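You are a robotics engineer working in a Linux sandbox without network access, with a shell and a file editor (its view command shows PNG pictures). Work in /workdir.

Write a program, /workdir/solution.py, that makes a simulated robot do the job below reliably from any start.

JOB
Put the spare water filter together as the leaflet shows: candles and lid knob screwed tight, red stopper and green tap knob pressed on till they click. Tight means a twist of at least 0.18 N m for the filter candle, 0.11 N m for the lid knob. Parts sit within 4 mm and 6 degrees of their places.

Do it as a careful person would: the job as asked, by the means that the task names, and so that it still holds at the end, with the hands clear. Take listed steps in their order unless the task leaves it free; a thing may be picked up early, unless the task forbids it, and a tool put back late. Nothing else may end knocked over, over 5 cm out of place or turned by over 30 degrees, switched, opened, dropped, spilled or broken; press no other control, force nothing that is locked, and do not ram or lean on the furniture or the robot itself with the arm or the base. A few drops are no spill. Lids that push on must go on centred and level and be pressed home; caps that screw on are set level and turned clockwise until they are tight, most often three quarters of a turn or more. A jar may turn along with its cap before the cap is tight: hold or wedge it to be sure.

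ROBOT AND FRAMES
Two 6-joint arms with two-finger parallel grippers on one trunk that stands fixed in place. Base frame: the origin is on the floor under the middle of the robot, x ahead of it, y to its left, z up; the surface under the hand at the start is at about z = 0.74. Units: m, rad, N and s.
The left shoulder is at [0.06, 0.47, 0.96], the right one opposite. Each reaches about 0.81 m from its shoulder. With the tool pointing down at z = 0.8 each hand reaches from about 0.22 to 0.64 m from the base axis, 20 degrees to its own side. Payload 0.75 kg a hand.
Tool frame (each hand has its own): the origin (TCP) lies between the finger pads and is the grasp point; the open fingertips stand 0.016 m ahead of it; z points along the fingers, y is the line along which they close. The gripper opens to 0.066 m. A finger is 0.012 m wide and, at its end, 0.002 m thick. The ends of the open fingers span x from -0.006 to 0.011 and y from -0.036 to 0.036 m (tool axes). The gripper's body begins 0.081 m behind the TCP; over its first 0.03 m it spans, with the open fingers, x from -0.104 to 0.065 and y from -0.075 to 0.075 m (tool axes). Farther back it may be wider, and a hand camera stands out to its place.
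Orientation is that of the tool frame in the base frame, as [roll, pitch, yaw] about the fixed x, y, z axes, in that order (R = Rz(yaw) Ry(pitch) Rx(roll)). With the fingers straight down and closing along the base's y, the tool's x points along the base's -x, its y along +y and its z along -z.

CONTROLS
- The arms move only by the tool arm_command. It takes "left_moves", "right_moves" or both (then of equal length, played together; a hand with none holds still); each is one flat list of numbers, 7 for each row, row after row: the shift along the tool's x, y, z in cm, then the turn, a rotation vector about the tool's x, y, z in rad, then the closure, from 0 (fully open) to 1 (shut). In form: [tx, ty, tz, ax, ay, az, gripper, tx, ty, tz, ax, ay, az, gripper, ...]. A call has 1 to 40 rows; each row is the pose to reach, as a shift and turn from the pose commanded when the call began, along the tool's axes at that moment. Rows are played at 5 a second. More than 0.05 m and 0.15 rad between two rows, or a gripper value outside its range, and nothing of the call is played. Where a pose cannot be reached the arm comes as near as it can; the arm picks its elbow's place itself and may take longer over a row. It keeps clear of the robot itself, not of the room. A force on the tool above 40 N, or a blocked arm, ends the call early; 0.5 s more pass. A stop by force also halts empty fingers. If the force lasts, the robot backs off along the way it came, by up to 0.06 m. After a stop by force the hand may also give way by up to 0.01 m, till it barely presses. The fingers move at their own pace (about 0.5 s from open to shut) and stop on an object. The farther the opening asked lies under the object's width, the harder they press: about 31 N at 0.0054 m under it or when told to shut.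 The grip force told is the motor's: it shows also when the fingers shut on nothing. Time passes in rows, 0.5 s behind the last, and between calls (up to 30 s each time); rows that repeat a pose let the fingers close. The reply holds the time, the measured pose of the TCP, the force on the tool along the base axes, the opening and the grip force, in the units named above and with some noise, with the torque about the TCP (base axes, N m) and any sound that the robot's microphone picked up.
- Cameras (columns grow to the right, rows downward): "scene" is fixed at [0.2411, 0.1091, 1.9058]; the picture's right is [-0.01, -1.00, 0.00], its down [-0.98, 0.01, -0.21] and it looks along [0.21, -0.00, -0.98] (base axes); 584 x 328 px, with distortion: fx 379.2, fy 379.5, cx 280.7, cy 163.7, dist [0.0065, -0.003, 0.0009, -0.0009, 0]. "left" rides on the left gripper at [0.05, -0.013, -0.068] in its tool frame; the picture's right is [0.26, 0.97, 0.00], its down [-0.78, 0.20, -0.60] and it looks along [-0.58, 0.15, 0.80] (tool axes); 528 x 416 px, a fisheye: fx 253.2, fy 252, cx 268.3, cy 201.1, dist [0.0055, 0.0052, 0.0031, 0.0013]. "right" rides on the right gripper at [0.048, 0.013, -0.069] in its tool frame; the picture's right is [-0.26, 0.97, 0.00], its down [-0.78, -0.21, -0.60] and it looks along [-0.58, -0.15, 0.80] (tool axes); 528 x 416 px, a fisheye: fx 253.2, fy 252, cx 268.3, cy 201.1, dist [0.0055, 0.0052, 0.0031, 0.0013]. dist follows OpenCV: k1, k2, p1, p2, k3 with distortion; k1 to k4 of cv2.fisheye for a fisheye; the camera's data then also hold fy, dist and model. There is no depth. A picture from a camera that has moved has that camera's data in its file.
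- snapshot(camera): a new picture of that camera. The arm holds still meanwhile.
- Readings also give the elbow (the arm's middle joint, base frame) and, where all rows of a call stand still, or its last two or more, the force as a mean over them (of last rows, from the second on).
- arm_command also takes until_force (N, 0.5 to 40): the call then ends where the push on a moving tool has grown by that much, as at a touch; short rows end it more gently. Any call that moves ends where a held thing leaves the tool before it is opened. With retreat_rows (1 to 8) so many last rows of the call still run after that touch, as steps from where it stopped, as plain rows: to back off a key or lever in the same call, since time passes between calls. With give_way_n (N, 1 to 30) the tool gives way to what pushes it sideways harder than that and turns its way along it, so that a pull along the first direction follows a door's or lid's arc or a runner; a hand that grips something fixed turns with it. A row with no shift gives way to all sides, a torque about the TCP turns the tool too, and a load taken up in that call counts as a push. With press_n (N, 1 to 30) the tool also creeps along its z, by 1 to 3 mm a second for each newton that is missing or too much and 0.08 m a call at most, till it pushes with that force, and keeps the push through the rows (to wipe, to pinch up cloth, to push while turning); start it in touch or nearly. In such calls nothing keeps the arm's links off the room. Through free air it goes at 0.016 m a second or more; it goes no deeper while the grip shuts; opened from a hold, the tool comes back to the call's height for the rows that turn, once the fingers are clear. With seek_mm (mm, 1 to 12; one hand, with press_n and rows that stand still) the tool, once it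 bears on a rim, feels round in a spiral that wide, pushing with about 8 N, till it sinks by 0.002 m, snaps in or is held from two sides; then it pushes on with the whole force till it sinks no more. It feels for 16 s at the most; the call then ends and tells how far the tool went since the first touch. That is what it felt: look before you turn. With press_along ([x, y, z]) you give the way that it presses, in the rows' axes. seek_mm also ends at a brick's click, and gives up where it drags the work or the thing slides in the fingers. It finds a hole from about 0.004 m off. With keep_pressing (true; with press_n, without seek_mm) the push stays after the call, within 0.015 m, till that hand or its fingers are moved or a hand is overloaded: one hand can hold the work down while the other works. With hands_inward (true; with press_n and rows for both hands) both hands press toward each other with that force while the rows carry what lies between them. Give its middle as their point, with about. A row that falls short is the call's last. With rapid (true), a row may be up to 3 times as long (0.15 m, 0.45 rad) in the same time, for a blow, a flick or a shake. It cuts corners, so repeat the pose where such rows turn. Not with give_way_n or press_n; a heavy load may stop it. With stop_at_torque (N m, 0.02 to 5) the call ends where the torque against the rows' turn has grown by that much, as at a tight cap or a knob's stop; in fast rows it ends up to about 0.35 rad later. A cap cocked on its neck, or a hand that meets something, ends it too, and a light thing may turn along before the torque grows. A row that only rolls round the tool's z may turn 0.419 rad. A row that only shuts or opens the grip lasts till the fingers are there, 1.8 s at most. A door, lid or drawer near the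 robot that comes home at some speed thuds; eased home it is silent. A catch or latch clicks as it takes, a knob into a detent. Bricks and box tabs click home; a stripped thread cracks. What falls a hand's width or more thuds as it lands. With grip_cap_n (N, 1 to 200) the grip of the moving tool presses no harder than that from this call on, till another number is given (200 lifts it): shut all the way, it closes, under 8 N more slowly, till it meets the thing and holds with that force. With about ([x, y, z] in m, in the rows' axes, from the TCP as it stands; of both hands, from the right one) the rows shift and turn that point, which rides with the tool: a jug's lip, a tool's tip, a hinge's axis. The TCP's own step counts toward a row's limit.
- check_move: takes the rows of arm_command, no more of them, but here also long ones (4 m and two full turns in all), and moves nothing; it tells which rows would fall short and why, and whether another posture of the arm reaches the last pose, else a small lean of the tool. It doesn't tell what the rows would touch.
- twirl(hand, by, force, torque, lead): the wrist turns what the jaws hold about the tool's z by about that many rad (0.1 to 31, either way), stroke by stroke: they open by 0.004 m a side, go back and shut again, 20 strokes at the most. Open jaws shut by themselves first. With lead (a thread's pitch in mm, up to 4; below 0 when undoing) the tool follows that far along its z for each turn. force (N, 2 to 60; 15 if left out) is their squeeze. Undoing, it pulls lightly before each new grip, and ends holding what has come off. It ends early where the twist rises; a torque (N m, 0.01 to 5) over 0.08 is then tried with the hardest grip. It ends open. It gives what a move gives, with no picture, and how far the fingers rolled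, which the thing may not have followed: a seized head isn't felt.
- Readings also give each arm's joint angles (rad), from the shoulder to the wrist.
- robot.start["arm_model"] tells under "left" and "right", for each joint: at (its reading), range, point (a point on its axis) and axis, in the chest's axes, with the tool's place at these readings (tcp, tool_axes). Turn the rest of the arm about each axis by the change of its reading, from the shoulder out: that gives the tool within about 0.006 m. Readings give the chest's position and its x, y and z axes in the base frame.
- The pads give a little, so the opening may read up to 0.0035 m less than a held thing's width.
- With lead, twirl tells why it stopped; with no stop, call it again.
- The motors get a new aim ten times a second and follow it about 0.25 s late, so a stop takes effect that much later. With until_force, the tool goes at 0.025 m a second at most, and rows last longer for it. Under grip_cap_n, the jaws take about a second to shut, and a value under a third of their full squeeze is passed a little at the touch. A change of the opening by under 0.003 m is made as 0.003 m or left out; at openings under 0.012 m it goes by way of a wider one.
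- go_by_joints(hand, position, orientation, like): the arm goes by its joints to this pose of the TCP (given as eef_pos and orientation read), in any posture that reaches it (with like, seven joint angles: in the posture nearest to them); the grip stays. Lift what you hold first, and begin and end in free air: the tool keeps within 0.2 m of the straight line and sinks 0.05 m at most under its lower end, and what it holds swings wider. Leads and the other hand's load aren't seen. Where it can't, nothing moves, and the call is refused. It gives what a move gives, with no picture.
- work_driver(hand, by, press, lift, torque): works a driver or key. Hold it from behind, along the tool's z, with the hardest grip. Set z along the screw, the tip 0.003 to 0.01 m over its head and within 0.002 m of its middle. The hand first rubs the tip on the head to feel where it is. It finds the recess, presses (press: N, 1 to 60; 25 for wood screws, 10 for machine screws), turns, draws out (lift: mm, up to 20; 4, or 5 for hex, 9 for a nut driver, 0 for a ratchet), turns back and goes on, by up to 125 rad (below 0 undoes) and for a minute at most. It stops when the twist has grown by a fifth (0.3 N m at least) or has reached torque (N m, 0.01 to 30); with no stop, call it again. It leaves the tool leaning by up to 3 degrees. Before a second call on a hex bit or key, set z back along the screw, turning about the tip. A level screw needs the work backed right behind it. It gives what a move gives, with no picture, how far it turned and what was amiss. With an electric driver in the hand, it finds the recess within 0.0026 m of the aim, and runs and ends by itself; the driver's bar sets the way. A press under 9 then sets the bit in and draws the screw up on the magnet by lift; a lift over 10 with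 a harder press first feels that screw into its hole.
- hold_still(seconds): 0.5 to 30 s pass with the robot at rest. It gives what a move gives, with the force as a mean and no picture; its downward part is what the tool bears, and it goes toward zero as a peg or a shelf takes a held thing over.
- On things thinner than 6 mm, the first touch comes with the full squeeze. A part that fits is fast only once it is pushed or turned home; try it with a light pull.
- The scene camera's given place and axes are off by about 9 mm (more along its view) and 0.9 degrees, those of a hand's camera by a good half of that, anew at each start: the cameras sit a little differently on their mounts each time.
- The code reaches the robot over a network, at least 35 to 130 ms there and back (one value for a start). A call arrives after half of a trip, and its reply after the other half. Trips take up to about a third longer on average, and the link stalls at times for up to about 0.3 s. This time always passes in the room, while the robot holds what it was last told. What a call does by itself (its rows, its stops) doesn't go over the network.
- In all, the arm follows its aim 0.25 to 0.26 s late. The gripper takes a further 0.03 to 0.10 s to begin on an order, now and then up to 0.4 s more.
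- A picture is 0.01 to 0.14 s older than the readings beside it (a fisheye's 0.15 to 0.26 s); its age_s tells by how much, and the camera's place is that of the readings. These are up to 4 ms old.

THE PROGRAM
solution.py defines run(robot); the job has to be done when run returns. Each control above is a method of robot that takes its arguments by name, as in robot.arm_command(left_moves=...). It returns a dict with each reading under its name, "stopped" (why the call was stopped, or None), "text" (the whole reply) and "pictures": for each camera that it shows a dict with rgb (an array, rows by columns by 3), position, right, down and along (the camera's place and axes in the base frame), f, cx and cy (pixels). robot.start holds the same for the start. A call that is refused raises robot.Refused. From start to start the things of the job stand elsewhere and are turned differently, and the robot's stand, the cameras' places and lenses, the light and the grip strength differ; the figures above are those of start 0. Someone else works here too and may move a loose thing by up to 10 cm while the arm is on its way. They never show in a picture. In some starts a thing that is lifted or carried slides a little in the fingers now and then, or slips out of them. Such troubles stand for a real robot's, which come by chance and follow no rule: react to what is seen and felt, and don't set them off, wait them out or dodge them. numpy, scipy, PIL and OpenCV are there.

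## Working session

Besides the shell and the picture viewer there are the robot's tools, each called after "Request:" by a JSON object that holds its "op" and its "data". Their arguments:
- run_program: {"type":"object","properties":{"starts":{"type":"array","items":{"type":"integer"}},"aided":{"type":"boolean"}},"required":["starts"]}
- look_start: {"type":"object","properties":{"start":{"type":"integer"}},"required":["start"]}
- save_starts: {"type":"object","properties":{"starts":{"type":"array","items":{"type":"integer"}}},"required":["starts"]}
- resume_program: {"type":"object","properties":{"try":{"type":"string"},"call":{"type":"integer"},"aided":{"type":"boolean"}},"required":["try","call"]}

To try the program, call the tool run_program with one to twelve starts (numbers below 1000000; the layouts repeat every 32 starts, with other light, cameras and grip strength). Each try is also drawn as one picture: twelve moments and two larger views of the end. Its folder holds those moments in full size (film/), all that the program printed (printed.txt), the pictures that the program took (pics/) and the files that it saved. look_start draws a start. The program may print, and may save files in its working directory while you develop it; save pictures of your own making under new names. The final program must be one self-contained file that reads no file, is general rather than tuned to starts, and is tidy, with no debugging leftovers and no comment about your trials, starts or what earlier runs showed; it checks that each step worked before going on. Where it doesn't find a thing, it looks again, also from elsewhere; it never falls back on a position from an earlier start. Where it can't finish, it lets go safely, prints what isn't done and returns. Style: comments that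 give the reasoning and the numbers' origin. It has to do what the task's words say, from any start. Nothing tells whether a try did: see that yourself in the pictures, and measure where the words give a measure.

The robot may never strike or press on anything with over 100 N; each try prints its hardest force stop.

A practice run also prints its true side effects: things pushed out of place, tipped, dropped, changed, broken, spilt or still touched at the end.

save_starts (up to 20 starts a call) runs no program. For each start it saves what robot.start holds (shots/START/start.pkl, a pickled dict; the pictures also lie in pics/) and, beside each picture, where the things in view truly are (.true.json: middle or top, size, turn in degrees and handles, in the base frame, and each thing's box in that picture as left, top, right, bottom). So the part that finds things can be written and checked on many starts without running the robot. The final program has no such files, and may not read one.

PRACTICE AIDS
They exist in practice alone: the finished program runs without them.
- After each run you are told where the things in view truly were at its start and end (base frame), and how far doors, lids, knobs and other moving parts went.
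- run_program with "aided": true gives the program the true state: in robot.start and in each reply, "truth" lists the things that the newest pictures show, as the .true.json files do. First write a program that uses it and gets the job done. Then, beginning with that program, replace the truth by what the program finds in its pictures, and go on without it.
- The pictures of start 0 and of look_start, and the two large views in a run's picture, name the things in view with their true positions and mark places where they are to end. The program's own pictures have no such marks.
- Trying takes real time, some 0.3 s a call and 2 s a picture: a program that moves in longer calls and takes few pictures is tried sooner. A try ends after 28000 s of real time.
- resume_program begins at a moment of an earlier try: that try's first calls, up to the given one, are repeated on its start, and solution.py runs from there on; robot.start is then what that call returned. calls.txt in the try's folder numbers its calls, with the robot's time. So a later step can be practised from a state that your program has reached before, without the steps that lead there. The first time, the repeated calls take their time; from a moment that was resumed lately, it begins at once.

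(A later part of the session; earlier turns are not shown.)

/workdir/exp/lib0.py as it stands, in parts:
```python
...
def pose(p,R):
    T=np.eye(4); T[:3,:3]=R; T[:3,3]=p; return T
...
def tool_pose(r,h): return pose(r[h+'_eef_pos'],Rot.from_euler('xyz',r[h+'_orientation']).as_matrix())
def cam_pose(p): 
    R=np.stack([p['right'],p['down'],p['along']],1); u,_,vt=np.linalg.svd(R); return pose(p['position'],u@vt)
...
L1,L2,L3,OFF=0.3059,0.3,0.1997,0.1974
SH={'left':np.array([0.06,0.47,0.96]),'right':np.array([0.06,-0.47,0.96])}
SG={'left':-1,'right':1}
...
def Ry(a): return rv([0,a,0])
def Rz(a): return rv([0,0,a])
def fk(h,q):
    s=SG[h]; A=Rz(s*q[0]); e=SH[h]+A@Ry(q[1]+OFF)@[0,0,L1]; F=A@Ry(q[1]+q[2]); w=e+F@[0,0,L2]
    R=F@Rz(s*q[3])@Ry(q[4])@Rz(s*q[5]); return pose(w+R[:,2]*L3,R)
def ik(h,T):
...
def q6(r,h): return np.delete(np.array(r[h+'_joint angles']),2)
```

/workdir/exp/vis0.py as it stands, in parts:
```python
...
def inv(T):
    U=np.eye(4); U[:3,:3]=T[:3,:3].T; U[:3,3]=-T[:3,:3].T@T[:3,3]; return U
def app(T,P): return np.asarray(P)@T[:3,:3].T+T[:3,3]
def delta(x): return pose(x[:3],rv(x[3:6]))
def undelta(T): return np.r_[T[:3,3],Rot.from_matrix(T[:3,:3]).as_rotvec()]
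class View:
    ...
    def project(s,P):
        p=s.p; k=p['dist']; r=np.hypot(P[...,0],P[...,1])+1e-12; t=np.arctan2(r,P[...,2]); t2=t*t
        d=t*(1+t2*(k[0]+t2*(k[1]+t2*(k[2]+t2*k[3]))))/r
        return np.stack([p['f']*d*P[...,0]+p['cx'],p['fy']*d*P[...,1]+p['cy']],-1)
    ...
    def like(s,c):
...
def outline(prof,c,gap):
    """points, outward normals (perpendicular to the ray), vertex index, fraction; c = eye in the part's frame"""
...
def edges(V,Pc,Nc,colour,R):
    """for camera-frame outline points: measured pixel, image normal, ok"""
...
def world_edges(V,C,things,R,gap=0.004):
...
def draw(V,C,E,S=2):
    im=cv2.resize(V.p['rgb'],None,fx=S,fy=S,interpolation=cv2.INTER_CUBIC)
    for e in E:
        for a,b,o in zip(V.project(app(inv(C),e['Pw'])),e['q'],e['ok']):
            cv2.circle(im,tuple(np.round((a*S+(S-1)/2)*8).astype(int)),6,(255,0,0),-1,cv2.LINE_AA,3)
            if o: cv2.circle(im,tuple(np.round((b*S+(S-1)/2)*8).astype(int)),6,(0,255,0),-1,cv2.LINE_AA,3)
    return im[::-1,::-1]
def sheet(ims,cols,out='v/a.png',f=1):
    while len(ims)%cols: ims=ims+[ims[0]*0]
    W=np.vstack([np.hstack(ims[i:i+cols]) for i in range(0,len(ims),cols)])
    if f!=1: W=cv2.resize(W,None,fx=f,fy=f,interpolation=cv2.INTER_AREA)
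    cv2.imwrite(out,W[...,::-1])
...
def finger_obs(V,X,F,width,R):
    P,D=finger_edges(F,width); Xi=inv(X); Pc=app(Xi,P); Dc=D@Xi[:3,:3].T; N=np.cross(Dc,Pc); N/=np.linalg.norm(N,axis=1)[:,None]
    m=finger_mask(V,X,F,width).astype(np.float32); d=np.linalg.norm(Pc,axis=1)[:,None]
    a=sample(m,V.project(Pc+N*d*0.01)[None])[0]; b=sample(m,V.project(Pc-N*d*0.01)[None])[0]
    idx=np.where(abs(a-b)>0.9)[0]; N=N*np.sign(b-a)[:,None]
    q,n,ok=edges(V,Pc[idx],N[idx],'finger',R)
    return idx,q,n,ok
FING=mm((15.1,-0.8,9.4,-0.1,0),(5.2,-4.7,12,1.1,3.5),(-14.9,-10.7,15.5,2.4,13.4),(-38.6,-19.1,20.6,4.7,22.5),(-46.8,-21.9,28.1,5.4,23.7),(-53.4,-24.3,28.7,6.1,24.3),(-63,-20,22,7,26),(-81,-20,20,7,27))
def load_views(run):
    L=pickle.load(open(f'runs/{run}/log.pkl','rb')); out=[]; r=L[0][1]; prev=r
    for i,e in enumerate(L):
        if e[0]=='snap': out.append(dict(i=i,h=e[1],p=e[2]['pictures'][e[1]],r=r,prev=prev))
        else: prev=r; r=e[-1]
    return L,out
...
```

```bash
cd /workdir; cat > exp/t5.py <<'E'
exec(open('exp/lib0.py').read()); exec(open('exp/vis0.py').read())
_,groups=pickle.load(open('exp/finger.pkl','rb'))
views,things,_=pickle.load(open('exp/ba.pkl','rb'))
for s,h in ((8,'left'),(8,'right'),(4,'right')):
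  print(s,h)
  X0,X=groups[s,h]
  for v in views:
    if v['s']!=s or v['h']!=h: continue
    Tr=tool_pose(v['r'],h); Xn=inv(Tr)@v['C0']; Tt=v['C']@inv(X)
    qr=ik(h,Tr); qt=ik(h,Tt); cov=np.sqrt(np.diag(np.linalg.inv(v['H']+np.eye(6))))
    if qt is None or qr is None: continue
    print(v['i'],qr.round(2),np.degrees(qt-qr).round(1),np.sign(np.round((q6(v['r'],h)-q6(v['prev'],h))*100)).astype(int),(Tt-Tr)[:3,3].round(4)*1000)
E
python3 exp/t5.py | head -71
```

```text
8 left
3 [ 0.38  0.58  0.9   0.15  1.66 -1.77] [ 1.3 -0.3  0.8 -2.8 -1.7  2.1] [-1  1 -1  1  1 -1] [ 2.  -2.8 -2.1]
5 [0.83 0.38 1.12 0.33 1.67 0.6 ] [ 1.3  0.   0.  -3.4 -1.4  2.2] [ 1 -1  1  1  1  1] [ 2.8 -2.4 -3.9]
7 [ 0.43  0.31  1.6   0.36  1.35 -1.27] [ 1.5 -0.3  0.5 -3.  -1.6  2.3] [-1 -1  1  1 -1 -1] [ 0.3 -0.9 -4.1]
9 [0.79 0.6  0.98 0.47 1.41 1.33] [ 1.4 -0.1  0.2 -3.4 -1.3  2.2] [ 1  1 -1  1  1  1] [-0.6 -2.7 -4.9]
11 [ 0.94  0.36  1.28 -0.3   1.52 -0.99] [ 1.2 -0.   0.  -2.8 -1.5  1.9] [ 1 -1  1 -1  1 -1] [ 3.5 -5.7  3.2]
14 [ 0.94  0.33  1.29 -0.3   1.51 -1.  ] [ 1.3  0.1 -0.2 -2.8 -1.3  2. ] [ 1  0 -1  0  0  1] [ 3.2 -5.9  3.7]
17 [ 0.94  0.35  1.28 -0.3   1.51 -0.99] [ 1.3 -0.   0.  -2.9 -1.4  2. ] [-1  0  1  0  0 -1] [ 3.  -5.7  3.4]
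20 [ 0.93  0.35  1.28 -0.3   1.52 -1.  ] [ 1.3  0.  -0.1 -2.9 -1.4  2. ] [ 1 -1  1  0 -1  1] [ 3.1 -6.2  3.2]
23 [ 0.94  0.32  1.3  -0.3   1.5  -0.99] [ 1.2 -0.  -0.  -2.8 -1.4  1.8] [-1  1 -1  0  1 -1] [ 3.5 -5.5  3.3]
26 [ 0.94  0.33  1.29 -0.3   1.51 -1.  ] [ 1.3 -0.   0.1 -2.9 -1.5  2. ] [0 0 0 0 0 1] [ 2.9 -5.8  3.1]
29 [ 0.94  0.33  1.29 -0.31  1.51 -0.99] [ 1.2 -0.1  0.2 -2.8 -1.6  1.9] [ 0  0  0  0  0 -1] [ 3.3 -5.3  3. ]
31 [ 1.08  0.53  0.74 -0.01  2.03  0.55] [ 1.2  0.8 -1.5 -3.3 -0.5  2.1] [ 1  1 -1  1  1  1] [ 3.3 -5.4  0.2]
33 [1.07 0.69 0.72 0.09 1.62 1.35] [ 1.3  0.6 -1.1 -3.3 -0.4  2.2] [-1  1 -1  1 -1  1] [ 1.4 -4.5 -0.4]
35 [ 1.05  0.53  1.04 -0.    1.65  0.26] [ 1.4  0.3 -0.5 -3.4 -1.1  2.3] [-1 -1  1 -1  1 -1] [ 2.5 -5.   0.2]
37 [0.71 0.67 0.98 0.45 1.64 0.4 ] [ 1.4 -0.2  0.4 -3.4 -1.6  2.1] [-1  1 -1  1 -1  1] [ 0.3 -2.5 -5.8]
39 [0.72 0.06 1.74 0.37 1.24 0.14] [ 1.6  0.1 -0.  -3.6 -1.5  2.8] [ 1 -1  1 -1 -1 -1] [ 2.3 -1.4 -3.6]
41 [ 0.73 -0.19  1.94  0.15  1.25 -0.3 ] [ 1.8 -0.1  0.  -3.5 -1.4  2.8] [ 1 -1  1 -1  1 -1] [ 3.5 -1.6 -0.4]
43 [ 1.06  0.56  1.1  -0.43  1.54 -1.02] [ 1.2 -0.4  0.6 -2.7 -1.8  2.1] [ 1  1 -1 -1  1 -1] [ 0.9 -6.8  4.4]
46 [ 1.06  0.56  1.1  -0.44  1.54 -1.02] [ 1.3 -0.4  0.7 -2.9 -1.9  2.2] [ 1  0 -1  0  0  1] [ 1.2 -6.6  4.2]
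49 [ 1.06  0.59  1.08 -0.44  1.55 -1.02] [ 1.2 -0.4  0.7 -2.8 -1.9  2.1] [-1  0  1  0  0 -1] [ 1.3 -6.6  3.8]
52 [ 1.05  0.59  1.08 -0.44  1.54 -1.03] [ 1.3 -0.4  0.7 -2.9 -1.9  2.3] [ 1 -1  1  0 -1  1] [ 0.9 -6.8  4.2]
55 [ 1.06  0.56  1.1  -0.44  1.54 -1.02] [ 1.3 -0.3  0.6 -2.9 -1.8  2.2] [-1  1 -1  0  1 -1] [ 1.  -6.7  4.1]
58 [ 1.06  0.56  1.1  -0.44  1.54 -1.03] [ 1.3 -0.4  0.6 -3.  -1.9  2.1] [0 0 0 0 0 1] [ 1.3 -6.9  4.7]
61 [ 1.06  0.56  1.1  -0.44  1.54 -1.02] [ 1.3 -0.2  0.3 -2.9 -1.7  2. ] [ 0  0  0  0  0 -1] [ 1.3 -7.3  4.1]
63 [ 0.71  0.71  0.84  0.22  1.78 -0.17] [ 1.5 -0.2  0.4 -3.4 -1.7  2.3] [-1  1 -1  1  1  1] [ 1.3 -4.  -3.2]
65 [ 0.79  0.17  1.6  -0.01  1.36 -0.56] [ 1.3  0.   0.  -3.1 -1.5  2.1] [ 1 -1  1 -1 -1 -1] [ 4.5 -2.9  0.1]
67 [ 0.82  0.48  1.29  0.01  1.44 -0.41] [ 1.5 -0.1  0.2 -3.2 -1.6  2.2] [ 1  1 -1  1  1  1] [ 2.4 -4.1 -0.4]
69 [0.8  0.7  0.98 0.37 1.26 1.43] [ 1.4  0.  -0.1 -3.5 -1.1  2.4] [-1  1 -1  1 -1  1] [-1.  -3.4 -3.2]
71 [ 1.01  0.78  0.69 -0.15  2.07 -0.13] [ 1.3  0.7 -1.2 -3.2 -0.7  1.9] [ 1  1 -1 -1  1 -1] [ 2.2 -6.   0.1]
73 [ 1.25  0.24  1.66 -0.07  0.92  1.31] [ 1.3  0.2 -0.5 -3.2 -0.6  2.2] [ 1 -1  1  1 -1  1] [-0.2 -5.6  2.7]
75 [ 1.2   0.92  0.55 -0.35  1.93  0.08] [ 1.2  0.8 -1.8 -3.2 -0.4  1.5] [-1  1 -1 -1  1 -1] [ 1.4 -6.6  3.8]
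77 [ 0.94  0.22  1.61 -0.31  1.15 -0.71] [ 1.3 -0.1  0.2 -3.  -1.6  2.2] [-1 -1  1  1 -1 -1] [ 1.8 -6.6  3.5]
79 [ 0.35  0.37  1.37  0.33  1.58 -1.33] [ 1.4 -0.2  0.4 -3.  -1.5  2.3] [-1  1 -1  1  1 -1] [ 1.4 -1.1 -4. ]
81 [1.08 0.08 1.81 0.19 1.   0.86] [ 1.3  0.3 -0.5 -3.4 -0.7  2.4] [ 1 -1  1 -1 -1  1] [ 2.2 -3.3  0. ]
8 right
84 [ 0.2   0.14  1.42  0.08  1.74 -1.16] [ 0.3  1.9 -2.3 -1.5  2.9 -0.2] [ 1  1 -1  1  1 -1] [ 1.6 -3.1 -0.1]
86 [0.85 0.75 0.79 0.05 1.91 0.96] [-0.6  2.6 -4.5 -1.6  4.6 -1.3] [ 1  1 -1 -1  1  1] [ 6.5 -7.9  1.5]
88 [0.72 0.91 0.55 0.11 1.86 1.55] [-0.1  3.6 -7.  -1.7  5.8 -0.5] [-1  1 -1  1 -1  1] [ 2.7 -7.2  1.7]
90 [ 0.24  0.42  1.01 -0.11  1.87 -1.62] [ 0.4  2.3 -3.7 -1.6  3.7 -0.5] [-1 -1  1 -1  1 -1] [ 1.  -1.1  1.5]
92 [ 0.68 -0.01  1.5   0.14  1.75  0.55] [-0.4  1.9 -1.9 -1.7  2.8 -1. ] [ 1 -1  1  1 -1  1] [ 5.6 -6.1 -1.4]
95 [ 0.68 -0.04  1.51  0.15  1.74  0.55] [-0.5  1.6 -1.5 -1.7  2.5 -1.2] [-1  1 -1  0  0 -1] [ 5.3 -7.2 -2. ]
98 [ 0.67 -0.01  1.5   0.15  1.75  0.54] [-0.5  1.6 -1.6 -1.7  2.6 -1.1] [ 1 -1  1  0  0  1] [ 5.3 -7.1 -1.8]
101 [ 0.68 -0.01  1.5   0.15  1.75  0.55] [-0.3  1.7 -1.8 -1.8  2.7 -0.9] [-1 -1  1  0  0 -1] [ 5.2 -6.  -1.5]
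104 [ 0.67 -0.04  1.51  0.15  1.74  0.54] [-0.6  1.7 -1.7 -1.6  2.5 -1.2] [ 1  0 -1  0  0  1] [ 6.1 -6.9 -1.8]
107 [ 0.68 -0.03  1.51  0.14  1.74  0.55] [-0.7  2.  -2.  -1.6  2.8 -1.4] [ 0  0  0  0  0 -1] [ 7.1 -7.1 -1.7]
110 [ 0.68 -0.03  1.51  0.14  1.74  0.55] [-0.5  1.1 -0.8 -1.7  1.9 -1.3] [0 0 0 0 0 1] [ 4.4 -7.8 -2.9]
112 [ 0.1   0.18  1.49  0.08  1.34 -1.77] [ 0.4  1.8 -2.2 -1.4  2.8 -0.2] [-1  1 -1 -1 -1 -1] [ 0.7 -1.4 -2.9]
114 [ 0.7   0.07  1.34 -0.3   1.91 -0.85] [-0.2  1.7 -1.9 -1.8  2.4 -1. ] [ 1 -1 -1 -1  1  1] [ 3.9 -4.   1.7]
116 [-0.33  0.47  1.3   0.45  1.49 -2.54] [ 1.   1.4 -2.7 -1.6  3.2  0.9] [-1  1 -1  1 -1 -1] [-0.8  3.5  0.5]
118 [ 1.16  0.31  1.27 -0.26  1.8   0.88] [-0.6  1.2 -1.4 -2.   2.6 -1.5] [ 1 -1 -1 -1  1  1] [ 8.2 -6.8  2.2]
120 [ 0.45 -0.3   1.9  -0.34  1.18 -1.54] [-0.2  1.6 -1.2 -1.1  1.8 -0.9] [-1 -1  1 -1 -1 -1] [ 3.5 -4.4 -2.7]
124 [ 0.89  0.2   1.62 -0.27  1.64  0.41] [-0.8  1.6 -2.1 -1.8  2.9 -1.7] [ 1 -1  1 -1 -1  1] [ 8.3 -6.2  3.8]
127 [ 0.9   0.18  1.64 -0.27  1.64  0.42] [-0.4  1.5 -1.7 -2.   2.5 -1. ] [-1  1 -1  0  0 -1] [ 6.6 -5.4  2.3]
130 [ 0.89  0.2   1.62 -0.27  1.64  0.41] [-0.5  1.3 -1.6 -1.9  2.5 -1.3] [ 1 -1  1  0  0  1] [ 6.7 -6.5  3.3]
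133 [ 0.9   0.2   1.62 -0.27  1.64  0.41] [-0.8  1.5 -2.  -1.8  2.8 -1.8] [-1  0  0  0  0 -1] [ 8.2 -6.7  4. ]
136 [ 0.89  0.18  1.63 -0.28  1.64  0.41] [-0.9  1.7 -2.4 -1.8  3.1 -1.9] [1 0 0 0 0 1] [ 8.8 -6.3  4.6]
139 [ 0.89  0.18  1.63 -0.27  1.64  0.42] [-0.7  1.5 -2.2 -1.9  3.  -1.7] [ 0  0  0  0  0 -1] [ 8.  -6.2  4.5]
142 [ 0.89  0.18  1.63 -0.27  1.64  0.4 ] [-0.9  1.9 -2.7 -1.8  3.3 -2. ] [0 0 0 0 0 1] [ 9.4 -5.8  4.5]
144 [ 0.15  0.6   0.81  0.04  2.11 -1.21] [ 0.5  3.2 -5.4 -1.4  4.6  0. ] [-1  1 -1  1  1 -1] [ 1.7 -0.5  2. ]
146 [ 1.04  0.17  1.44 -0.17  1.37  1.78] [-1.2  1.6 -2.5 -0.8  3.5 -2.1] [ 1 -1  1 -1 -1  1] [10.2 -8.1  0.6]
148 [ 0.44  0.    1.94 -0.1   1.05 -1.35] [-0.   1.5 -1.5 -1.4  2.5 -0.8] [-1 -1  1  1 -1 -1] [ 1.7 -4.4 -1.9]
150 [ 0.33  0.53  0.95  0.05  1.96 -0.75] [ 0.2  3.2 -5.2 -1.5  4.7 -0.3] [-1  1 -1  1  1  1] [ 3.4 -2.3  1.4]
152 [0.76 0.16 1.51 0.17 1.23 1.68] [-0.8  2.1 -2.7 -1.1  3.9 -1.2] [ 1 -1  1  1 -1  1] [ 5.9 -6.5 -3.3]
154 [ 0.61  0.6   0.7  -0.09  2.08 -0.91] [-0.1  3.2 -5.3 -1.7  4.6 -1. ] [-1  1 -1 -1  1 -1] [ 2.8 -4.1  1.2]
156 [ 0.56  0.33  1.49 -0.21  1.49 -0.64] [ 0.   1.6 -2.3 -1.6  3.  -0.7] [-1 -1  1 -1 -1  1] [ 3.2 -4.3  1.7]
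158 [ 0.29  0.67  0.9  -0.    1.85 -1.54] [ 0.3  2.4 -4.1 -1.5  4.1 -0.3] [-1  1 -1  1  1 -1] [ 0.7 -2.3  1.4]
162 [ 0.43  0.02  1.93  0.16  1.14 -0.11] [ 0.1  1.6 -1.8 -1.8  2.6 -0.3] [-1 -1  1  1 -1  1] [ 1.7 -4.1 -2. ]
4 right
84 [ 1.16 -0.06  2.1  -0.17  0.74  1.03] [ 0.3  0.6 -0.4 -2.   0.7 -4.2] [ 1  1  1 -1 -1  1] [ 3.  -0.9 -1.2]
86 [ 0.84  0.34  1.53 -0.07  1.11  0.87] [ 0.4  0.6 -0.7 -2.   0.8 -4.4] [-1  1 -1  1  1 -1] [ 2.6 -1.2 -1.4]Exception ignored on flushing sys.stdout:
BrokenPipeError: [Errno 32] Broken pipe
```

```bash
cd /workdir; cat > exp/t6.py <<'E'
exec(open('exp/lib0.py').read()); exec(open('exp/vis0.py').read())
_,groups=pickle.load(open('exp/finger.pkl','rb'))
views,things,_=pickle.load(open('exp/ba.pkl','rb'))
def frames(h,q):
    s=SG[h]; A=Rz(s*q[0]); e=SH[h]+A@Ry(q[1]+OFF)@[0,0,L1]; F=A@Ry(q[1]+q[2]); w=e+F@[0,0,L2]; G=F@Rz(s*q[3]); R=G@Ry(q[4])@Rz(s*q[5])
    return [SH[h],SH[h],e,w,w,w],[np.array([0,0,s]),A[:,1],A[:,1],s*F[:,2],G[:,1],s*R[:,2]],R
def grav(h,q):
    P,Z,R=frames(h,q); w=P[3]
    ms=[(1,0.8,P[1]+(P[2]-P[1])*0.65),(2,0.75,P[2]+(w-P[2])*0.55),(5,0.9,w+R@[-0.01,0,0.07])]
    return np.array([sum(np.cross(c-P[j],[0,0,-9.8*m])@Z[j] for k,m,c in ms if k>=j) for j in range(6)])
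def model(h,q,x,terms,v):
    dq=x[:6].copy(); k=12; tau=v['tau']; ex={}
    for t in terms:
        if t=='flex': dq+=x[k:k+6]*tau
        if t=='play': dq+=x[k:k+6]*v['dir']
        if t=='gplay': dq+=x[k:k+6]*np.tanh(tau/0.03)
        if t=='scale': dq+=x[k:k+6]*q
        if t=='base': ex['base']=x[k:k+6]
        if t=='link': ex['link']=x[k:k+6]
        k+=6
    T=fk(h,q+dq)
    if 'base' in ex: T=pose(SH[h],np.eye(3))@delta(ex['base'])@pose(-SH[h],np.eye(3))@T
    if 'link' in ex:
        P,Z,R=frames(h,q); l=ex['link']; T[:3,3]+=l[0]*(P[2]-P[1])/L1+l[1]*(P[3]-P[2])/L2+l[2]*R[:,2]+l[3]*Z[1]
    return T
for s in (8,4,27):
  for h in ('left','right'):
    X0,X=groups[s,h]; vs=[v for v in views if v['s']==s and v['h']==h and v['res']<0.5 and v['n']>100]
    for v in vs:
        v['q']=ik(h,v['C0']@inv(pose([0.0479,0.0127*SG[h],-0.07],X0[:3,:3]))); v['tau']=grav(h,v['q']); v['dir']=np.clip((q6(v['r'],h)-q6(v['prev'],h))/0.02,-1,1)
        S=np.linalg.inv(v['H']/4+np.eye(6))+np.diag([.0005]*3+[.0015]*3)**2; v['W']=np.linalg.cholesky(np.linalg.inv(S)).T
    print(s,h,len(vs))
    for terms in ([],['flex'],['flex','play'],['flex','gplay'],['flex','scale'],['flex','base'],['flex','link']):
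        pr=np.r_[[0.04]*6,[0.001]*3+[0.005]*3,[0.01]*6*len(terms)]
        err=lambda x,v: undelta(inv(v['C'])@model(h,v['q'],x,terms,v)@X@delta(x[6:12]))
        f=lambda x: np.r_[np.hstack([v['W']@err(x,v) for v in vs]),x/pr]
        r=least_squares(f,np.zeros(len(pr)),x_scale=0.01); E=np.array([err(r.x,v) for v in vs]); x=r.x
        print('  ',terms,round(2*r.cost),'mm',(np.sqrt((E[:,:3]**2).sum(1).mean())*1000).round(2),'deg',np.degrees(np.sqrt((E[:,3:]**2).sum(1).mean())).round(2),*((np.degrees(x[:6]).round(1),(x[6:12]*1000).round(1)) if len(terms)==1 else ()),(x[-6:]*1000).round(1) if terms else '')
E
python3 exp/t6.py
```

```text
8 left 34
   [] 22 mm 1.15 deg 0.18 
   ['flex'] 22 mm 1.14 deg 0.18 [ 1.4  0.1  0.6 -3.2 -1.3  2.2] [-0.6  0.4  0.1 -4.1  0.7  0.7] [ 0.  -0.  -2.   0.1  0.1  0.2]
   ['flex', 'play'] 20 mm 1.14 deg 0.17 [ 0.1  0.2 -0.  -0.4 -0.1 -0.3]
   ['flex', 'gplay'] 22 mm 1.13 deg 0.18 [ 0.   0.1  0.5 -0.1 -0.1  0.2]
   ['flex', 'scale'] 21 mm 1.15 deg 0.18 [ 0.1  1.5 -0.8 -0.5 -0.7  0.1]
   ['flex', 'base'] 19 mm 0.87 deg 0.14 [-1.8 -1.8  0.5  0.5  3.  -1.2]
   ['flex', 'link'] 21 mm 1.13 deg 0.17 [ 0.1 -0.  -0.2 -0.2  0.   0. ]
8 right 34
   [] 476 mm 4.06 deg 0.6 
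   ['flex'] 323 mm 3.47 deg 0.56 [ 0.   2.1  3.2 -1.6  2.7 -0.6] [-0.5  1.9  1.5  0.4 -3.  -1.3] [ -0.   -2.4 -22.  -18.9  19.2  -1. ]
   ['flex', 'play'] 310 mm 3.35 deg 0.54 [-0.6  0.8  0.6 -0.2  1.9 -0.7]
   ['flex', 'gplay'] 322 mm 3.46 deg 0.56 [ 0.   2.2  3.2  0.7 -0.5 -0.4]
   ['flex', 'scale'] 284 mm 3.38 deg 0.54 [-10.3  -8.8  -6.4   7.4   4.2  -1.5]
   ['flex', 'base'] 279 mm 2.75 deg 0.46 [ 6.  -0.3 -1.6 -5.8  3.8  0.4]
   ['flex', 'link'] 317 mm 3.22 deg 0.54 [ 1.8 -0.7  1.3 -0.5  0.   0. ]
4 left 34
   [] 26 mm 1.47 deg 0.18 
   ['flex'] 21 mm 1.46 deg 0.19 [-0.5  0.   0.4  1.2  0.3  0.1] [ 0.8  0.3 -0.4 -2.9  0.1 -1.3] [ 0.   0.1 -2.7  4.9 -0.1  0.8]
   ['flex', 'play'] 20 mm 1.44 deg 0.19 [ 0.2  0.   0.1 -0.1 -0.   0.3]
   ['flex', 'gplay'] 21 mm 1.44 deg 0.18 [ 0.   0.   0.4 -0.1  0.1  0.6]
   ['flex', 'scale'] 18 mm 1.4 deg 0.19 [ 3.5  2.8 -0.5 -0.9 -1.1  0.7]
   ['flex', 'base'] 10 mm 0.87 deg 0.12 [-0.1  2.6  1.1 -2.8  2.6  0.3]
   ['flex', 'link'] 17 mm 1.31 deg 0.17 [-1.1 -1.  -1.7  0.8  0.   0. ]
4 right 34
   [] 67 mm 1.69 deg 0.19 
   ['flex'] 38 mm 1.48 deg 0.19 [ 0.3  0.8  0.5 -1.4  0.4 -4.5] [ 1.1  1.  -0.1 -3.9 -5.  -6.9] [ -0.   -0.8  -4.  -11.1   0.7   0. ]
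   ['flex', 'play'] 37 mm 1.46 deg 0.19 [-0.2 -0.1 -0.1 -0.1 -0.2 -0.2]
   ['flex', 'gplay'] 37 mm 1.48 deg 0.2 [ 0.   0.8  0.5 -0.7 -0.2  0.2]
   ['flex', 'scale'] 31 mm 1.24 deg 0.18 [-3.9 -0.3  2.8  3.2  3.2 -0.7]
   ['flex', 'base'] 15 mm 0.84 deg 0.13 [ 3.   2.2  0.9 -1.3 -0.9  0.4]
   ['flex', 'link'] 22 mm 0.89 deg 0.14 [2.6 1.3 1.4 0.2 0.  0. ]
27 left 34
   [] 15 mm 1.34 deg 0.2 
   ['flex'] 14 mm 1.3 deg 0.19 [-0.1 -0.   0.3 -0.1 -0.4  0.3] [ 0.3  1.  -0.2 -0.3  1.6  0.7] [-0.  -0.2 -0.3  1.  -1.1  2.2]
   ['flex', 'play'] 14 mm 1.29 deg 0.19 [-0.   0.1  0.  -0.3 -0.1  0.1]
   ['flex', 'gplay'] 13 mm 1.21 deg 0.18 [ 0.  -0.   0.4 -0.4  0.3  2. ]
   ['flex', 'scale'] 14 mm 1.3 deg 0.19 [ 1.1  0.1  0.6 -0.7 -0.5  0.1]
   ['flex', 'base'] 7 mm 0.9 deg 0.13 [ 1.5  0.8  1.4  0.9  5.  -0.1]
   ['flex', 'link'] 12 mm 1.21 deg 0.17 [-0.1  0.8 -0.8  0.7  0.   0. ]
27 right 33
   [] 556 mm 6.61 deg 0.83 
   ['flex'] 309 mm 5.9 deg 0.8 [-0.7  2.6  0.5 -1.   3.4 -5.1] [-0.2  0.4  2.3 -5.8 -8.7 -7.8] [ -0.   -3.7  -9.6 -23.7  16.8  -4.2]
   ['flex', 'play'] 259 mm 5.61 deg 0.76 [-1.8  2.2  0.5 -0.8  0.4 -0.7]
   ['flex', 'gplay'] 299 mm 6.05 deg 0.82 [ 0.   2.6  0.4 -0.1  2.1 -1.9]
   ['flex', 'scale'] 238 mm 5.27 deg 0.77 [-16.1  -9.4   6.2   6.1   7.   -2.9]
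   ['flex', 'base'] 138 mm 1.82 deg 0.28 [14.   3.4  0.6  2.9  3.3 -0.1]
   ['flex', 'link'] 219 mm 3.95 deg 0.51 [ 6.   4.2  6.4 -3.3  0.   0. ]
```

```bash
cd /workdir; cat > exp/t7.py <<'E'
src=open('exp/t6.py').read(); exec(src[:src.index("for s in (8,4,27)")])
PROF.update(_)
for s,h in ((27,'right'),(8,'right')):
    X0,X=groups[s,h]; vs=[v for v in views if v['s']==s and v['h']==h and v['res']<0.5 and v['n']>100]
    for v in vs:
        v['q']=ik(h,v['C0']@inv(pose([0.0479,0.0127*SG[h],-0.07],X0[:3,:3]))); v['tau']=grav(h,v['q']); v['dir']=np.clip((q6(v['r'],h)-q6(v['prev'],h))/0.02,-1,1)
        S=np.linalg.inv(v['H']/4+np.eye(6))+np.diag([.0005]*3+[.0015]*3)**2; v['W']=np.linalg.cholesky(np.linalg.inv(S)).T
    for terms in (['flex','base'],['flex','base','link'],['flex','base','link','scale'],['flex','base','link','play']):
        pr=np.r_[[0.04]*6,[0.003]*3+[0.007]*3,[0.02]*6*len(terms)]
        err=lambda x,v: undelta(inv(v['C'])@model(h,v['q'],x,terms,v)@X@delta(x[6:12]))
        f=lambda x: np.r_[np.hstack([v['W']@err(x,v) for v in vs]),x/pr]
        r=least_squares(f,np.zeros(len(pr)),x_scale=0.01); E=np.array([err(r.x,v) for v in vs]); x=r.x
        print('  ',terms,round(2*r.cost),'mm',(np.sqrt((E[:,:3]**2).sum(1).mean())*1000).round(2),'deg',np.degrees(np.sqrt((E[:,3:]**2).sum(1).mean())).round(2),np.degrees(x[:6]).round(1),(x[6:]*1000).round(1))
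        if len(terms)==2 and s==27:
            for v,e in zip(vs,E): print(v['i'],v['n'],round(v['res'],2),(e*1000).round(1),np.round(np.linalg.norm(v['W']@e),1)) if np.linalg.norm(v['W']@e)>2 else 0
    if s==27:
        ims=[]
        for v in vs[:4]+vs[-2:]:
            V=View(v['p']); V.mask=v['mask'].astype(np.float32); ims.append(draw(V,v['C'],world_edges(V,v['C'],things[s],3)))
        sheet(ims,3,f=0.55)
E
python3 exp/t7.py
```

```text
   ['flex', 'base'] 133 mm 1.82 deg 0.28 [-0.1 -0.3  1.8 -1.   3.1 -4.5] [ 0.4 -0.5  0.7 -5.2 -5.7 -7.4  0.  -0.3 -3.9  2.4 11.7  1.8 13.8  3.3  1.4  3.3  3.4 -0.4]
118 284 0.16 [ 0.1 -2.3  3.5 12.6  6.8 -0.3] 9.8
148 156 0.19 [-0.5  2.1  0.1  0.3  2.8  0.9] 2.1
162 246 0.23 [-0.8 -0.1 -0.6 -3.9  0.9 -0.9] 2.0
   ['flex', 'base', 'link'] 132 mm 1.76 deg 0.28 [-0.1 -0.3  1.9 -1.1  3.1 -4.5] [ 0.5 -0.7  0.3 -5.1 -5.7 -7.4  0.  -0.3 -4.4  2.1 13.5  2.  15.3  4.   1.5  3.5  3.8 -0.4 -1.6 -0.7 -1.2  0.4  0.   0. ]
   ['flex', 'base', 'link', 'scale'] 129 mm 1.69 deg 0.28 [-0.1 -0.2  0.8 -1.   2.6 -4.5] [ 0.5 -0.8  0.2 -5.7 -5.7 -7.4  0.   0.  -3.6  6.6 19.9  2.8 15.8  4.5  2.7  2.3  4.9 -0.3 -3.2 -2.3 -2.   0.1 -0.  -0.  -0.6  2.6  6.8  4.   6.1 -0.2]
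   ['flex', 'base', 'link', 'play'] 113 mm 1.75 deg 0.26 [-0.1  0.   2.1 -1.   3.1 -4.5] [ 0.7 -0.8  0.3 -5.3 -5.7 -7.4 -0.  -1.  -6.1 -0.8 15.2  3.8 15.1  3.2  0.9  3.3  3.3 -0.3 -1.  -0.6 -1.4  0.5  0.   0.  -0.1  1.3  0.2 -0.   1.   0.4]
   ['flex', 'base'] 270 mm 2.71 deg 0.45 [ 0.3  0.5  4.2 -1.5  2.8 -0.2] [ -0.2   1.4   0.2  -1.4  -0.2  -0.2   0.   -1.1 -23.4 -16.6  17.9   0.9   5.7  -0.3  -1.9  -7.1   6.2   1.4]
   ['flex', 'base', 'link'] 239 mm 2.38 deg 0.43 [ 0.3  0.7  5.  -1.5  2.9 -0.3] [ -0.4  -1.5   0.4  -1.6  -0.9  -0.7  -0.   -1.7 -28.2 -22.   16.7  -2.5  11.6   4.   -5.5  -8.9  10.5   1.2  -3.7  -6.1  -8.8  -0.5   0.    0. ]
   ['flex', 'base', 'link', 'scale'] 213 mm 2.36 deg 0.38 [ 0.  -0.3  7.7 -1.5  2.3 -0.4] [ -0.6  -1.3   1.1  -4.   -1.2  -1.   -0.    0.2 -35.8   1.7  34.2 -14.6  10.9   4.8  -4.9  -9.   10.2   0.1  -1.5  -4.8  -6.5  -0.    0.   -0.    4.  -12.1
  -4.7  13.1   5.1   1.7]
   ['flex', 'base', 'link', 'play'] 231 mm 2.42 deg 0.42 [ 0.2  0.7  5.2 -1.4  2.8 -0.4] [ -0.9  -1.3   0.5  -1.6  -1.   -0.7  -0.   -1.8 -28.8 -22.5  24.2  -2.4  10.4   5.   -4.8  -9.3   9.5   0.7  -3.8  -5.6  -8.6  -1.1   0.   -0.   -0.2   0.9
   0.7  -0.2   1.8  -0.3]
```

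View /workdir/v/a.png

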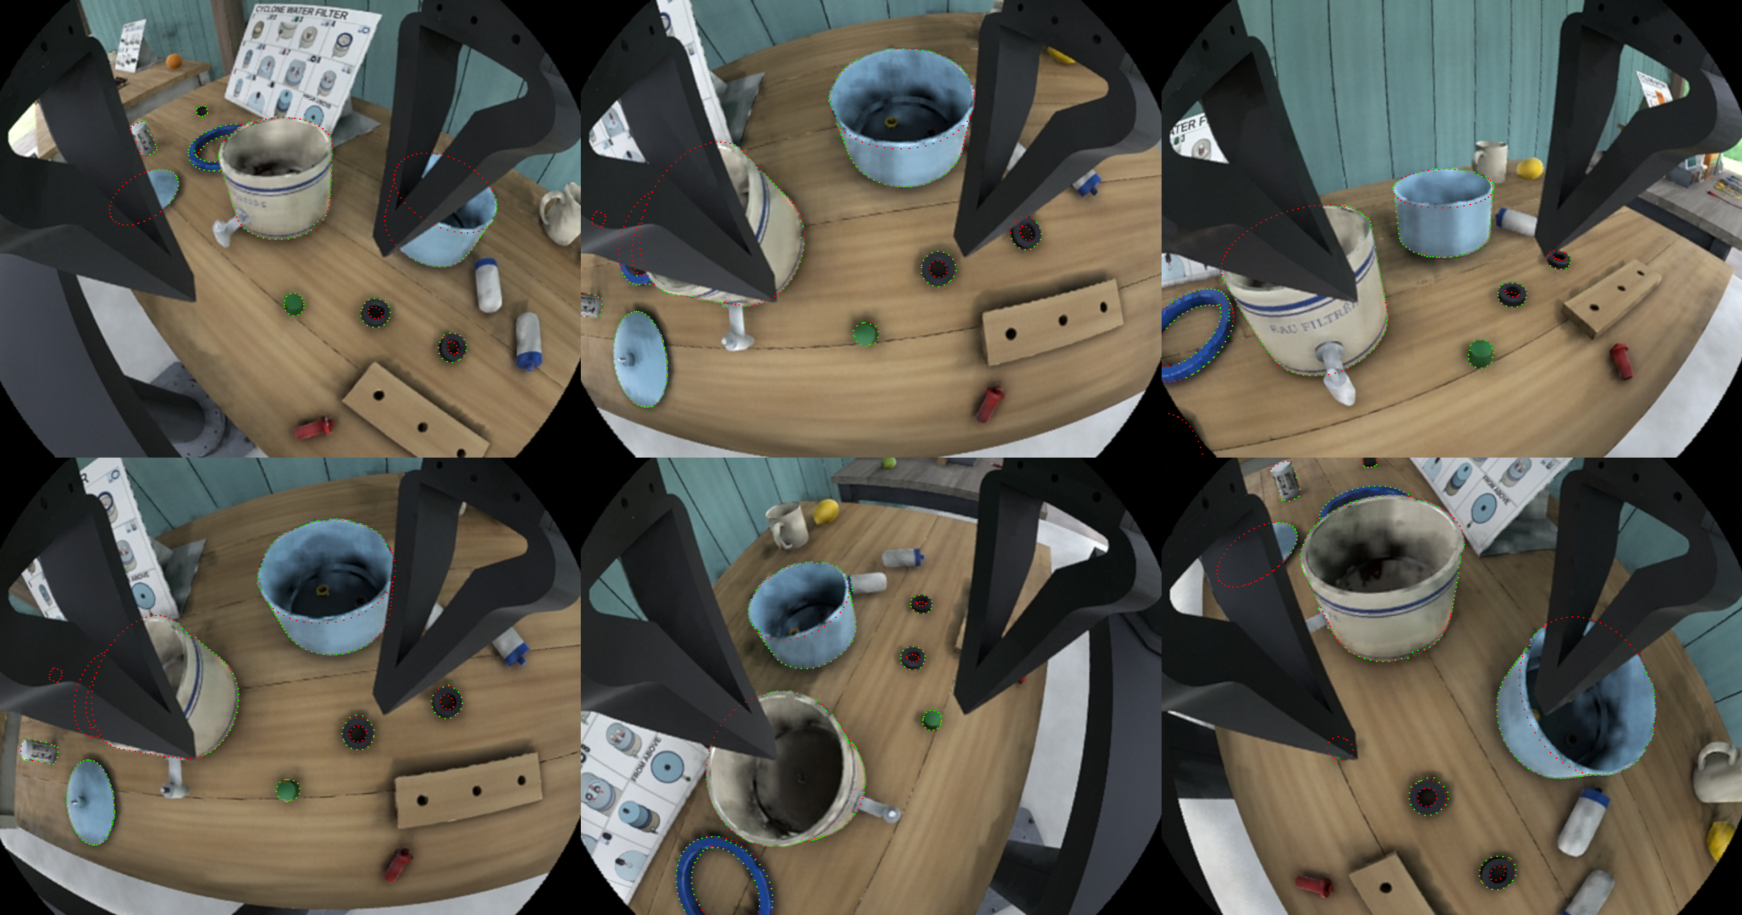

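```bash
cd /workdir; cat > exp/t8.py <<'E'
src=open('exp/t6.py').read(); exec(src[:src.index("for s in (8,4,27)")])
for s,h in ((8,'right'),(27,'right'),(4,'right'),(8,'left'),(4,'left'),(27,'left')):
    X0,X=groups[s,h]; vs=[v for v in views if v['s']==s and v['h']==h and v['res']<0.5 and v['n']>100]
    for v in vs:
        v['q']=ik(h,v['C0']@inv(pose([0.0479,0.0127*SG[h],-0.07],X0[:3,:3]))); v['tau']=grav(h,v['q']); v['dir']=np.clip((q6(v['r'],h)-q6(v['prev'],h))/0.02,-1,1)
        S=np.linalg.inv(v['H']/4+np.eye(6))+np.diag([.0005]*3+[.0015]*3)**2; v['W']=np.linalg.cholesky(np.linalg.inv(S)).T
    for terms in (['base'],['flex','base'],):
        pr=np.r_[[0.04]*6,[0.001]*3+[0.005]*3,[0.02]*6*len(terms)]
        err=lambda x,v: undelta(inv(v['C'])@model(h,v['q'],x,terms,v)@X@delta(x[6:12]))
        f=lambda x: np.r_[np.hstack([v['W']@err(x,v) for v in vs]),x/pr]
        r=least_squares(f,np.zeros(len(pr)),x_scale=0.01,loss='cauchy'); E=np.array([err(r.x,v) for v in vs]); x=r.x
        print(s,h,terms,round(2*r.cost),'mm',(np.median(np.sqrt((E[:,:3]**2).sum(1)))*1000).round(2),'deg',np.degrees(np.median(np.sqrt((E[:,3:]**2).sum(1)))).round(2),np.degrees(x[:6]).round(1),(x[6:]*1000).round(1))
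        if len(terms)==2:
            for v,e in zip(vs,E): print('    ',v['i'],v['n'],round(v['res'],2),(e*1000).round(1),np.round(np.linalg.norm(v['W']@e),1),v['tau'].round(2),v['q'].round(2)) if np.linalg.norm(v['W']@e)>1.8 else 0
E
python3 exp/t8.py
```

```text
8 right ['base'] 36 mm 1.31 deg 0.15 [ 0.3  0.   0.3 -1.5  2.1 -0.1] [ 0.1  0.3  0.7 -0.2 -0.7 -0.6  8.5  0.8  1.5 -2.2 -0.2  1.5]
8 right ['flex', 'base'] 34 mm 1.18 deg 0.15 [ 0.3  0.2  0.5 -1.5  2.1 -0.1] [ 0.   0.5  0.7 -0.7 -0.7 -0.5 -0.  -0.5 -1.7 -6.1 -0.9 -1.5  7.7  0.3  1.7 -3.9  2.7  1.5]
     88 210 0.39 [ 1.6 -0.7  1.7 -0.  -3.8 -1.8] 2.6 [ 0.    9.57  3.72  0.02 -0.11 -0.02] [0.72 0.92 0.54 0.11 1.87 1.54]
     122 260 0.26 [ -1.1   4.9  -9.9 -11.1 -30.7 -18.9] 18.1 [ 0.    8.45  3.45 -0.01 -0.08  0.01] [ 0.33  0.68  0.48 -0.14  2.12 -1.55]
27 right ['base'] 28 mm 0.69 deg 0.1 [ 0.1 -0.2  0.8 -1.   3.1 -4.1] [ 0.5  0.1  0.3 -4.3 -2.2 -7.5 15.   1.1  1.7  1.2  0.8  0.5]
27 right ['flex', 'base'] 28 mm 0.73 deg 0.1 [ 0.1 -0.2  1.1 -1.   3.1 -4.1] [ 0.4  0.1  0.2 -4.5 -2.3 -7.8 -0.  -0.2 -1.4 -0.5 -1.2  0.3 14.8  1.2  1.5  1.2  1.6  0.5]
     118 284 0.16 [ 0.5 -1.7  3.6 17.6  7.3  0.4] 11.8 [ 0.    7.74  3.7   0.06 -0.11  0.  ] [ 0.75  0.47  0.95 -0.19  2.02 -0.66]
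4 right ['base'] 12 mm 0.64 deg 0.11 [ 0.3  0.   0.4 -1.4  0.2 -4.4] [ 0.5  0.3  0.2 -3.9 -2.7 -5.3  2.8  2.2  1.1 -0.7 -1.5  1.2]
4 right ['flex', 'base'] 12 mm 0.63 deg 0.11 [ 0.3 -0.1  0.9 -1.4  0.3 -4.4] [ 0.5  0.3  0.1 -4.  -2.7 -5.4  0.   0.1 -2.  -1.2  1.9  1.3  2.9  2.2  0.9 -1.4 -0.6  1.2]
8 left ['base'] 15 mm 0.75 deg 0.12 [ 0.9 -0.1  0.2 -3.2 -1.3  1.9] [-0.4  0.1  0.2 -4.5  2.1  1.7 -1.9 -1.8  0.6  1.2  3.7 -3.6]
8 left ['flex', 'base'] 15 mm 0.75 deg 0.12 [ 0.9 -0.2  0.6 -3.2 -1.3  1.9] [-0.4  0.2  0.2 -4.6  2.1  1.6 -0.   0.  -1.8 -0.7  0.7 -0.7 -1.8 -1.9  0.5  1.7  4.  -3.6]
     43 270 0.17 [ 0.8  0.4  0.5  5.  -0.2  0.9] 1.9 [ 0.    8.34  3.86  0.19  0.01 -0.01] [ 1.05  0.56  1.1  -0.43  1.53 -1.02]
4 left ['base'] 9 mm 0.84 deg 0.11 [-0.2  0.2 -0.5  1.1  0.3  0.4] [ 0.   0.3 -0.1 -3.5  0.1 -0.1  0.2  2.2  0.8 -2.   4.2  1. ]
4 left ['flex', 'base'] 8 mm 0.71 deg 0.11 [-0.2  0.5 -0.3  1.1  0.3  0.4] [ 0.   0.2  0.1 -3.4  0.2  0.   0.  -0.3 -1.2  0.9  1.1 -0.2 -0.1  2.5  1.2 -2.7  3.   1. ]
27 left ['base'] 7 mm 0.49 deg 0.08 [ 0.1 -0.5  0.4 -0.2 -0.5  0.4] [ 0.   0.5  0.1 -1.2  1.2  0.7  1.7  0.6  1.2  1.7  6.  -0.2]
27 left ['flex', 'base'] 7 mm 0.5 deg 0.07 [ 0.1 -0.3  0.5 -0.1 -0.5  0.4] [ 0.   0.5  0.1 -1.3  1.2  0.7  0.  -0.1 -0.5 -0.2  0.   3.5  1.5  0.8  1.4  1.5  5.8 -0.2]
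```

```bash
cd /workdir
cat > exp/t9.py <<'E'
exec(open('exp/lib0.py').read()); exec(open('exp/vis0.py').read())
for s in (8,4,27):
    L,vs=load_views(f'006_start{s}')
    for h in ('left','right'):
        A=np.array([undelta(inv(tool_pose(v['r'],h))@cam_pose(v['p'])) for v in vs if v['h']==h]); print(h,np.median(A,0).round(5),A.std(0).round(5))
        rows=[];prev=None
        for e in L:
            if e[0]=='move' and e[1]==h:
                qc=ik(h,e[2]); qm=ik(h,tool_pose(e[3],h))
                if qc is None or qm is None: continue
                if prev is not None: rows.append(np.r_[qm-qc,qc-prev])
                prev=qc
        A=np.array(rows)
        print('   ',' | '.join(f"{np.median(A[A[:,6+j]>0.05,j])*1000:.1f} {np.median(A[A[:,6+j]<-0.05,j])*1000:.1f} sd{np.median(abs(A[A[:,6+j]>0.05,j]-np.median(A[A[:,6+j]>0.05,j])))*1500:.1f}" for j in range(6)))
print((A[4:18]*1000).round(1))
_,groups=pickle.load(open('exp/finger.pkl','rb'))
L,vs=load_views('006_start8')
def tr(h,v,x): 
    q=ik(h,tool_pose(v['r'],h)); return pose(SH[h],np.eye(3))@delta(np.array(x[12:])/1000)@pose(-SH[h],np.eye(3))@fk(h,q+np.radians(x[:6]))
xr=[0.3,0.,0.3,-1.5,2.1,-0.1,0.1,0.3,0.7,-0.2,-0.7,-0.6,8.5,0.8,1.5,-2.2,-0.2,1.5]; xl=[0.9,-0.1,0.2,-3.2,-1.3,1.9,-0.4,0.1,0.2,-4.5,2.1,1.7,-1.9,-1.8,0.6,1.2,3.7,-3.6]
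ims=[]
for v in [v for v in vs if v['h']=='left'][-5:]:
    V=View(v['p']); C=tr('left',v,xl)@groups[8,'left'][1]@delta(np.array(xl[6:12])/1000); T=tr('right',v,xr); S=4
    im=cv2.resize((255*(v['p']['rgb']/255.)**0.6).astype(np.uint8),None,fx=S,fy=S,interpolation=cv2.INTER_CUBIC)
    side=abs(T[0,0])>0.9
    if 0.2<abs(T[0,0])<0.9: continue
    for z in np.arange(-0.2,0.021,0.02):
        for a in np.arange(-0.12,0.121,0.02):
            p=V.project(app(inv(C)@T,[a,0,z] if side else [0,a,z]))*S+1.5; cv2.circle(im,tuple(p.round().astype(int)),2,(255,0,0) if abs(a)<1e-6 or abs(z)<1e-6 or abs(z+0.1)<1e-6 else (255,255,0),-1)
    ims.append(im[::-1,::-1][:250*S,160*S:400*S])
sheet(ims[:2],2,f=0.85)
E
python3 exp/t9.py
```

```text
left [ 0.0482 -0.0123 -0.0702 -0.5428 -0.4198  1.2647] [0.0006 0.0003 0.0003 0.0007 0.0014 0.0008]
    -1.2 -4.1 sd1.2 | -7.1 12.0 sd5.1 | -2.2 6.9 sd3.4 | -0.4 4.5 sd3.5 | 0.7 -0.7 sd6.9 | -4.9 0.0 sd1.3
right [ 0.0476  0.0124 -0.0697 -0.4474 -0.5812  1.7599] [0.0004 0.0003 0.0002 0.0013 0.0008 0.0008]
    1.7 1.6 sd1.9 | -0.3 11.3 sd10.0 | -7.0 0.7 sd2.6 | -1.2 -3.1 sd3.8 | -2.4 2.8 sd4.9 | -0.6 8.2 sd3.5
left [ 0.0473 -0.0128 -0.07   -0.5433 -0.4188  1.2645] [0.0003 0.0005 0.0003 0.0007 0.0006 0.0007]
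    -2.4 -1.6 sd1.2 | -4.6 10.9 sd3.8 | -2.6 3.8 sd9.2 | 0.6 3.6 sd3.8 | 1.1 -1.2 sd4.6 | -4.7 0.8 sd3.6
right [ 0.048   0.0125 -0.0697 -0.4477 -0.5823  1.7596] [0.0002 0.0002 0.0002 0.0008 0.0008 0.0007]
    1.9 -2.5 sd2.5 | -10.4 12.1 sd1.9 | -3.6 12.0 sd6.6 | 1.8 0.4 sd5.4 | -4.4 3.7 sd4.5 | -1.7 3.0 sd6.9
left [ 0.0481 -0.0132 -0.07   -0.5437 -0.4192  1.2644] [0.0008 0.0003 0.0003 0.0009 0.0006 0.0006]
    -1.7 -1.8 sd2.3 | -7.5 10.9 sd5.5 | -2.6 11.2 sd3.8 | 0.9 6.1 sd4.0 | 0.7 5.5 sd8.6 | -6.6 2.8 sd3.9
right [ 0.0481  0.013  -0.0698 -0.4479 -0.5832  1.7589] [0.0004 0.0003 0.0002 0.001  0.0021 0.0011]
    -1.8 -3.0 sd3.2 | -4.5 16.5 sd6.2 | -5.3 4.3 sd3.9 | 1.4 4.7 sd5.2 | 3.4 2.1 sd6.6 | -4.0 0.8 sd2.4
[[  -5.5   16.5   -3.9    2.9    0.3   -2.2  313.9 -209.6  130.4 -211.3 -354.9 1036.8]
 [  -4.7   19.2   -8.     4.9    1.4   -6.6   35.4  -15.4   16.7  -10.7   -7.8   37.2]
 [  -1.     2.7    6.     0.5   -1.     0.7  -35.4   15.4  -16.7   10.7    7.8  -37.2]
 [   2.4   -7.     5.2   -1.5    0.1    3.5  -34.6   17.2  -19.3   10.1    8.9  -36. ]
 [  -0.9   11.8   -3.3    2.9    2.2   -0.    34.6  -17.2   19.3  -10.1   -8.9   36. ]
 [  -1.2   -8.5   11.5    2.8   -5.2    0.5    9.8   44.9  -78.2   -5.4   30.9   17.1]
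 [   4.8   16.8   -5.7   -1.8    2.9    4.1   -9.8  -44.9   78.2    5.4  -30.9  -17.1]
 [   2.9   16.    -6.3   -1.1    3.7    2.4  -10.5  -43.2   74.1    5.7  -28.3  -17.6]
 [  -5.1  -13.8   12.7    3.5   -2.6   -3.1   10.5   43.2  -74.1   -5.7   28.3   17.6]
 [  -3.9   -6.1    4.4    0.4    1.2   -4.1    0.    -0.    -0.     0.     0.   150. ]
 [  -2.1   -5.     1.1   -0.4    5.8    5.8    0.     0.     0.    -0.    -0.  -150. ]
 [  -2.    -4.5   -0.2   -0.     3.     2.1    0.    -0.    -0.     0.     0.  -150. ]
 [  -3.6   -5.4    1.5    7.2    2.1   -9.5    0.     0.     0.    -0.    -0.   150. ]
 [  -2.    -8.4   -7.8    1.9    2.4   -9.   570.6  124.3  172.3 -705.7 -206.7  627.1]]
```

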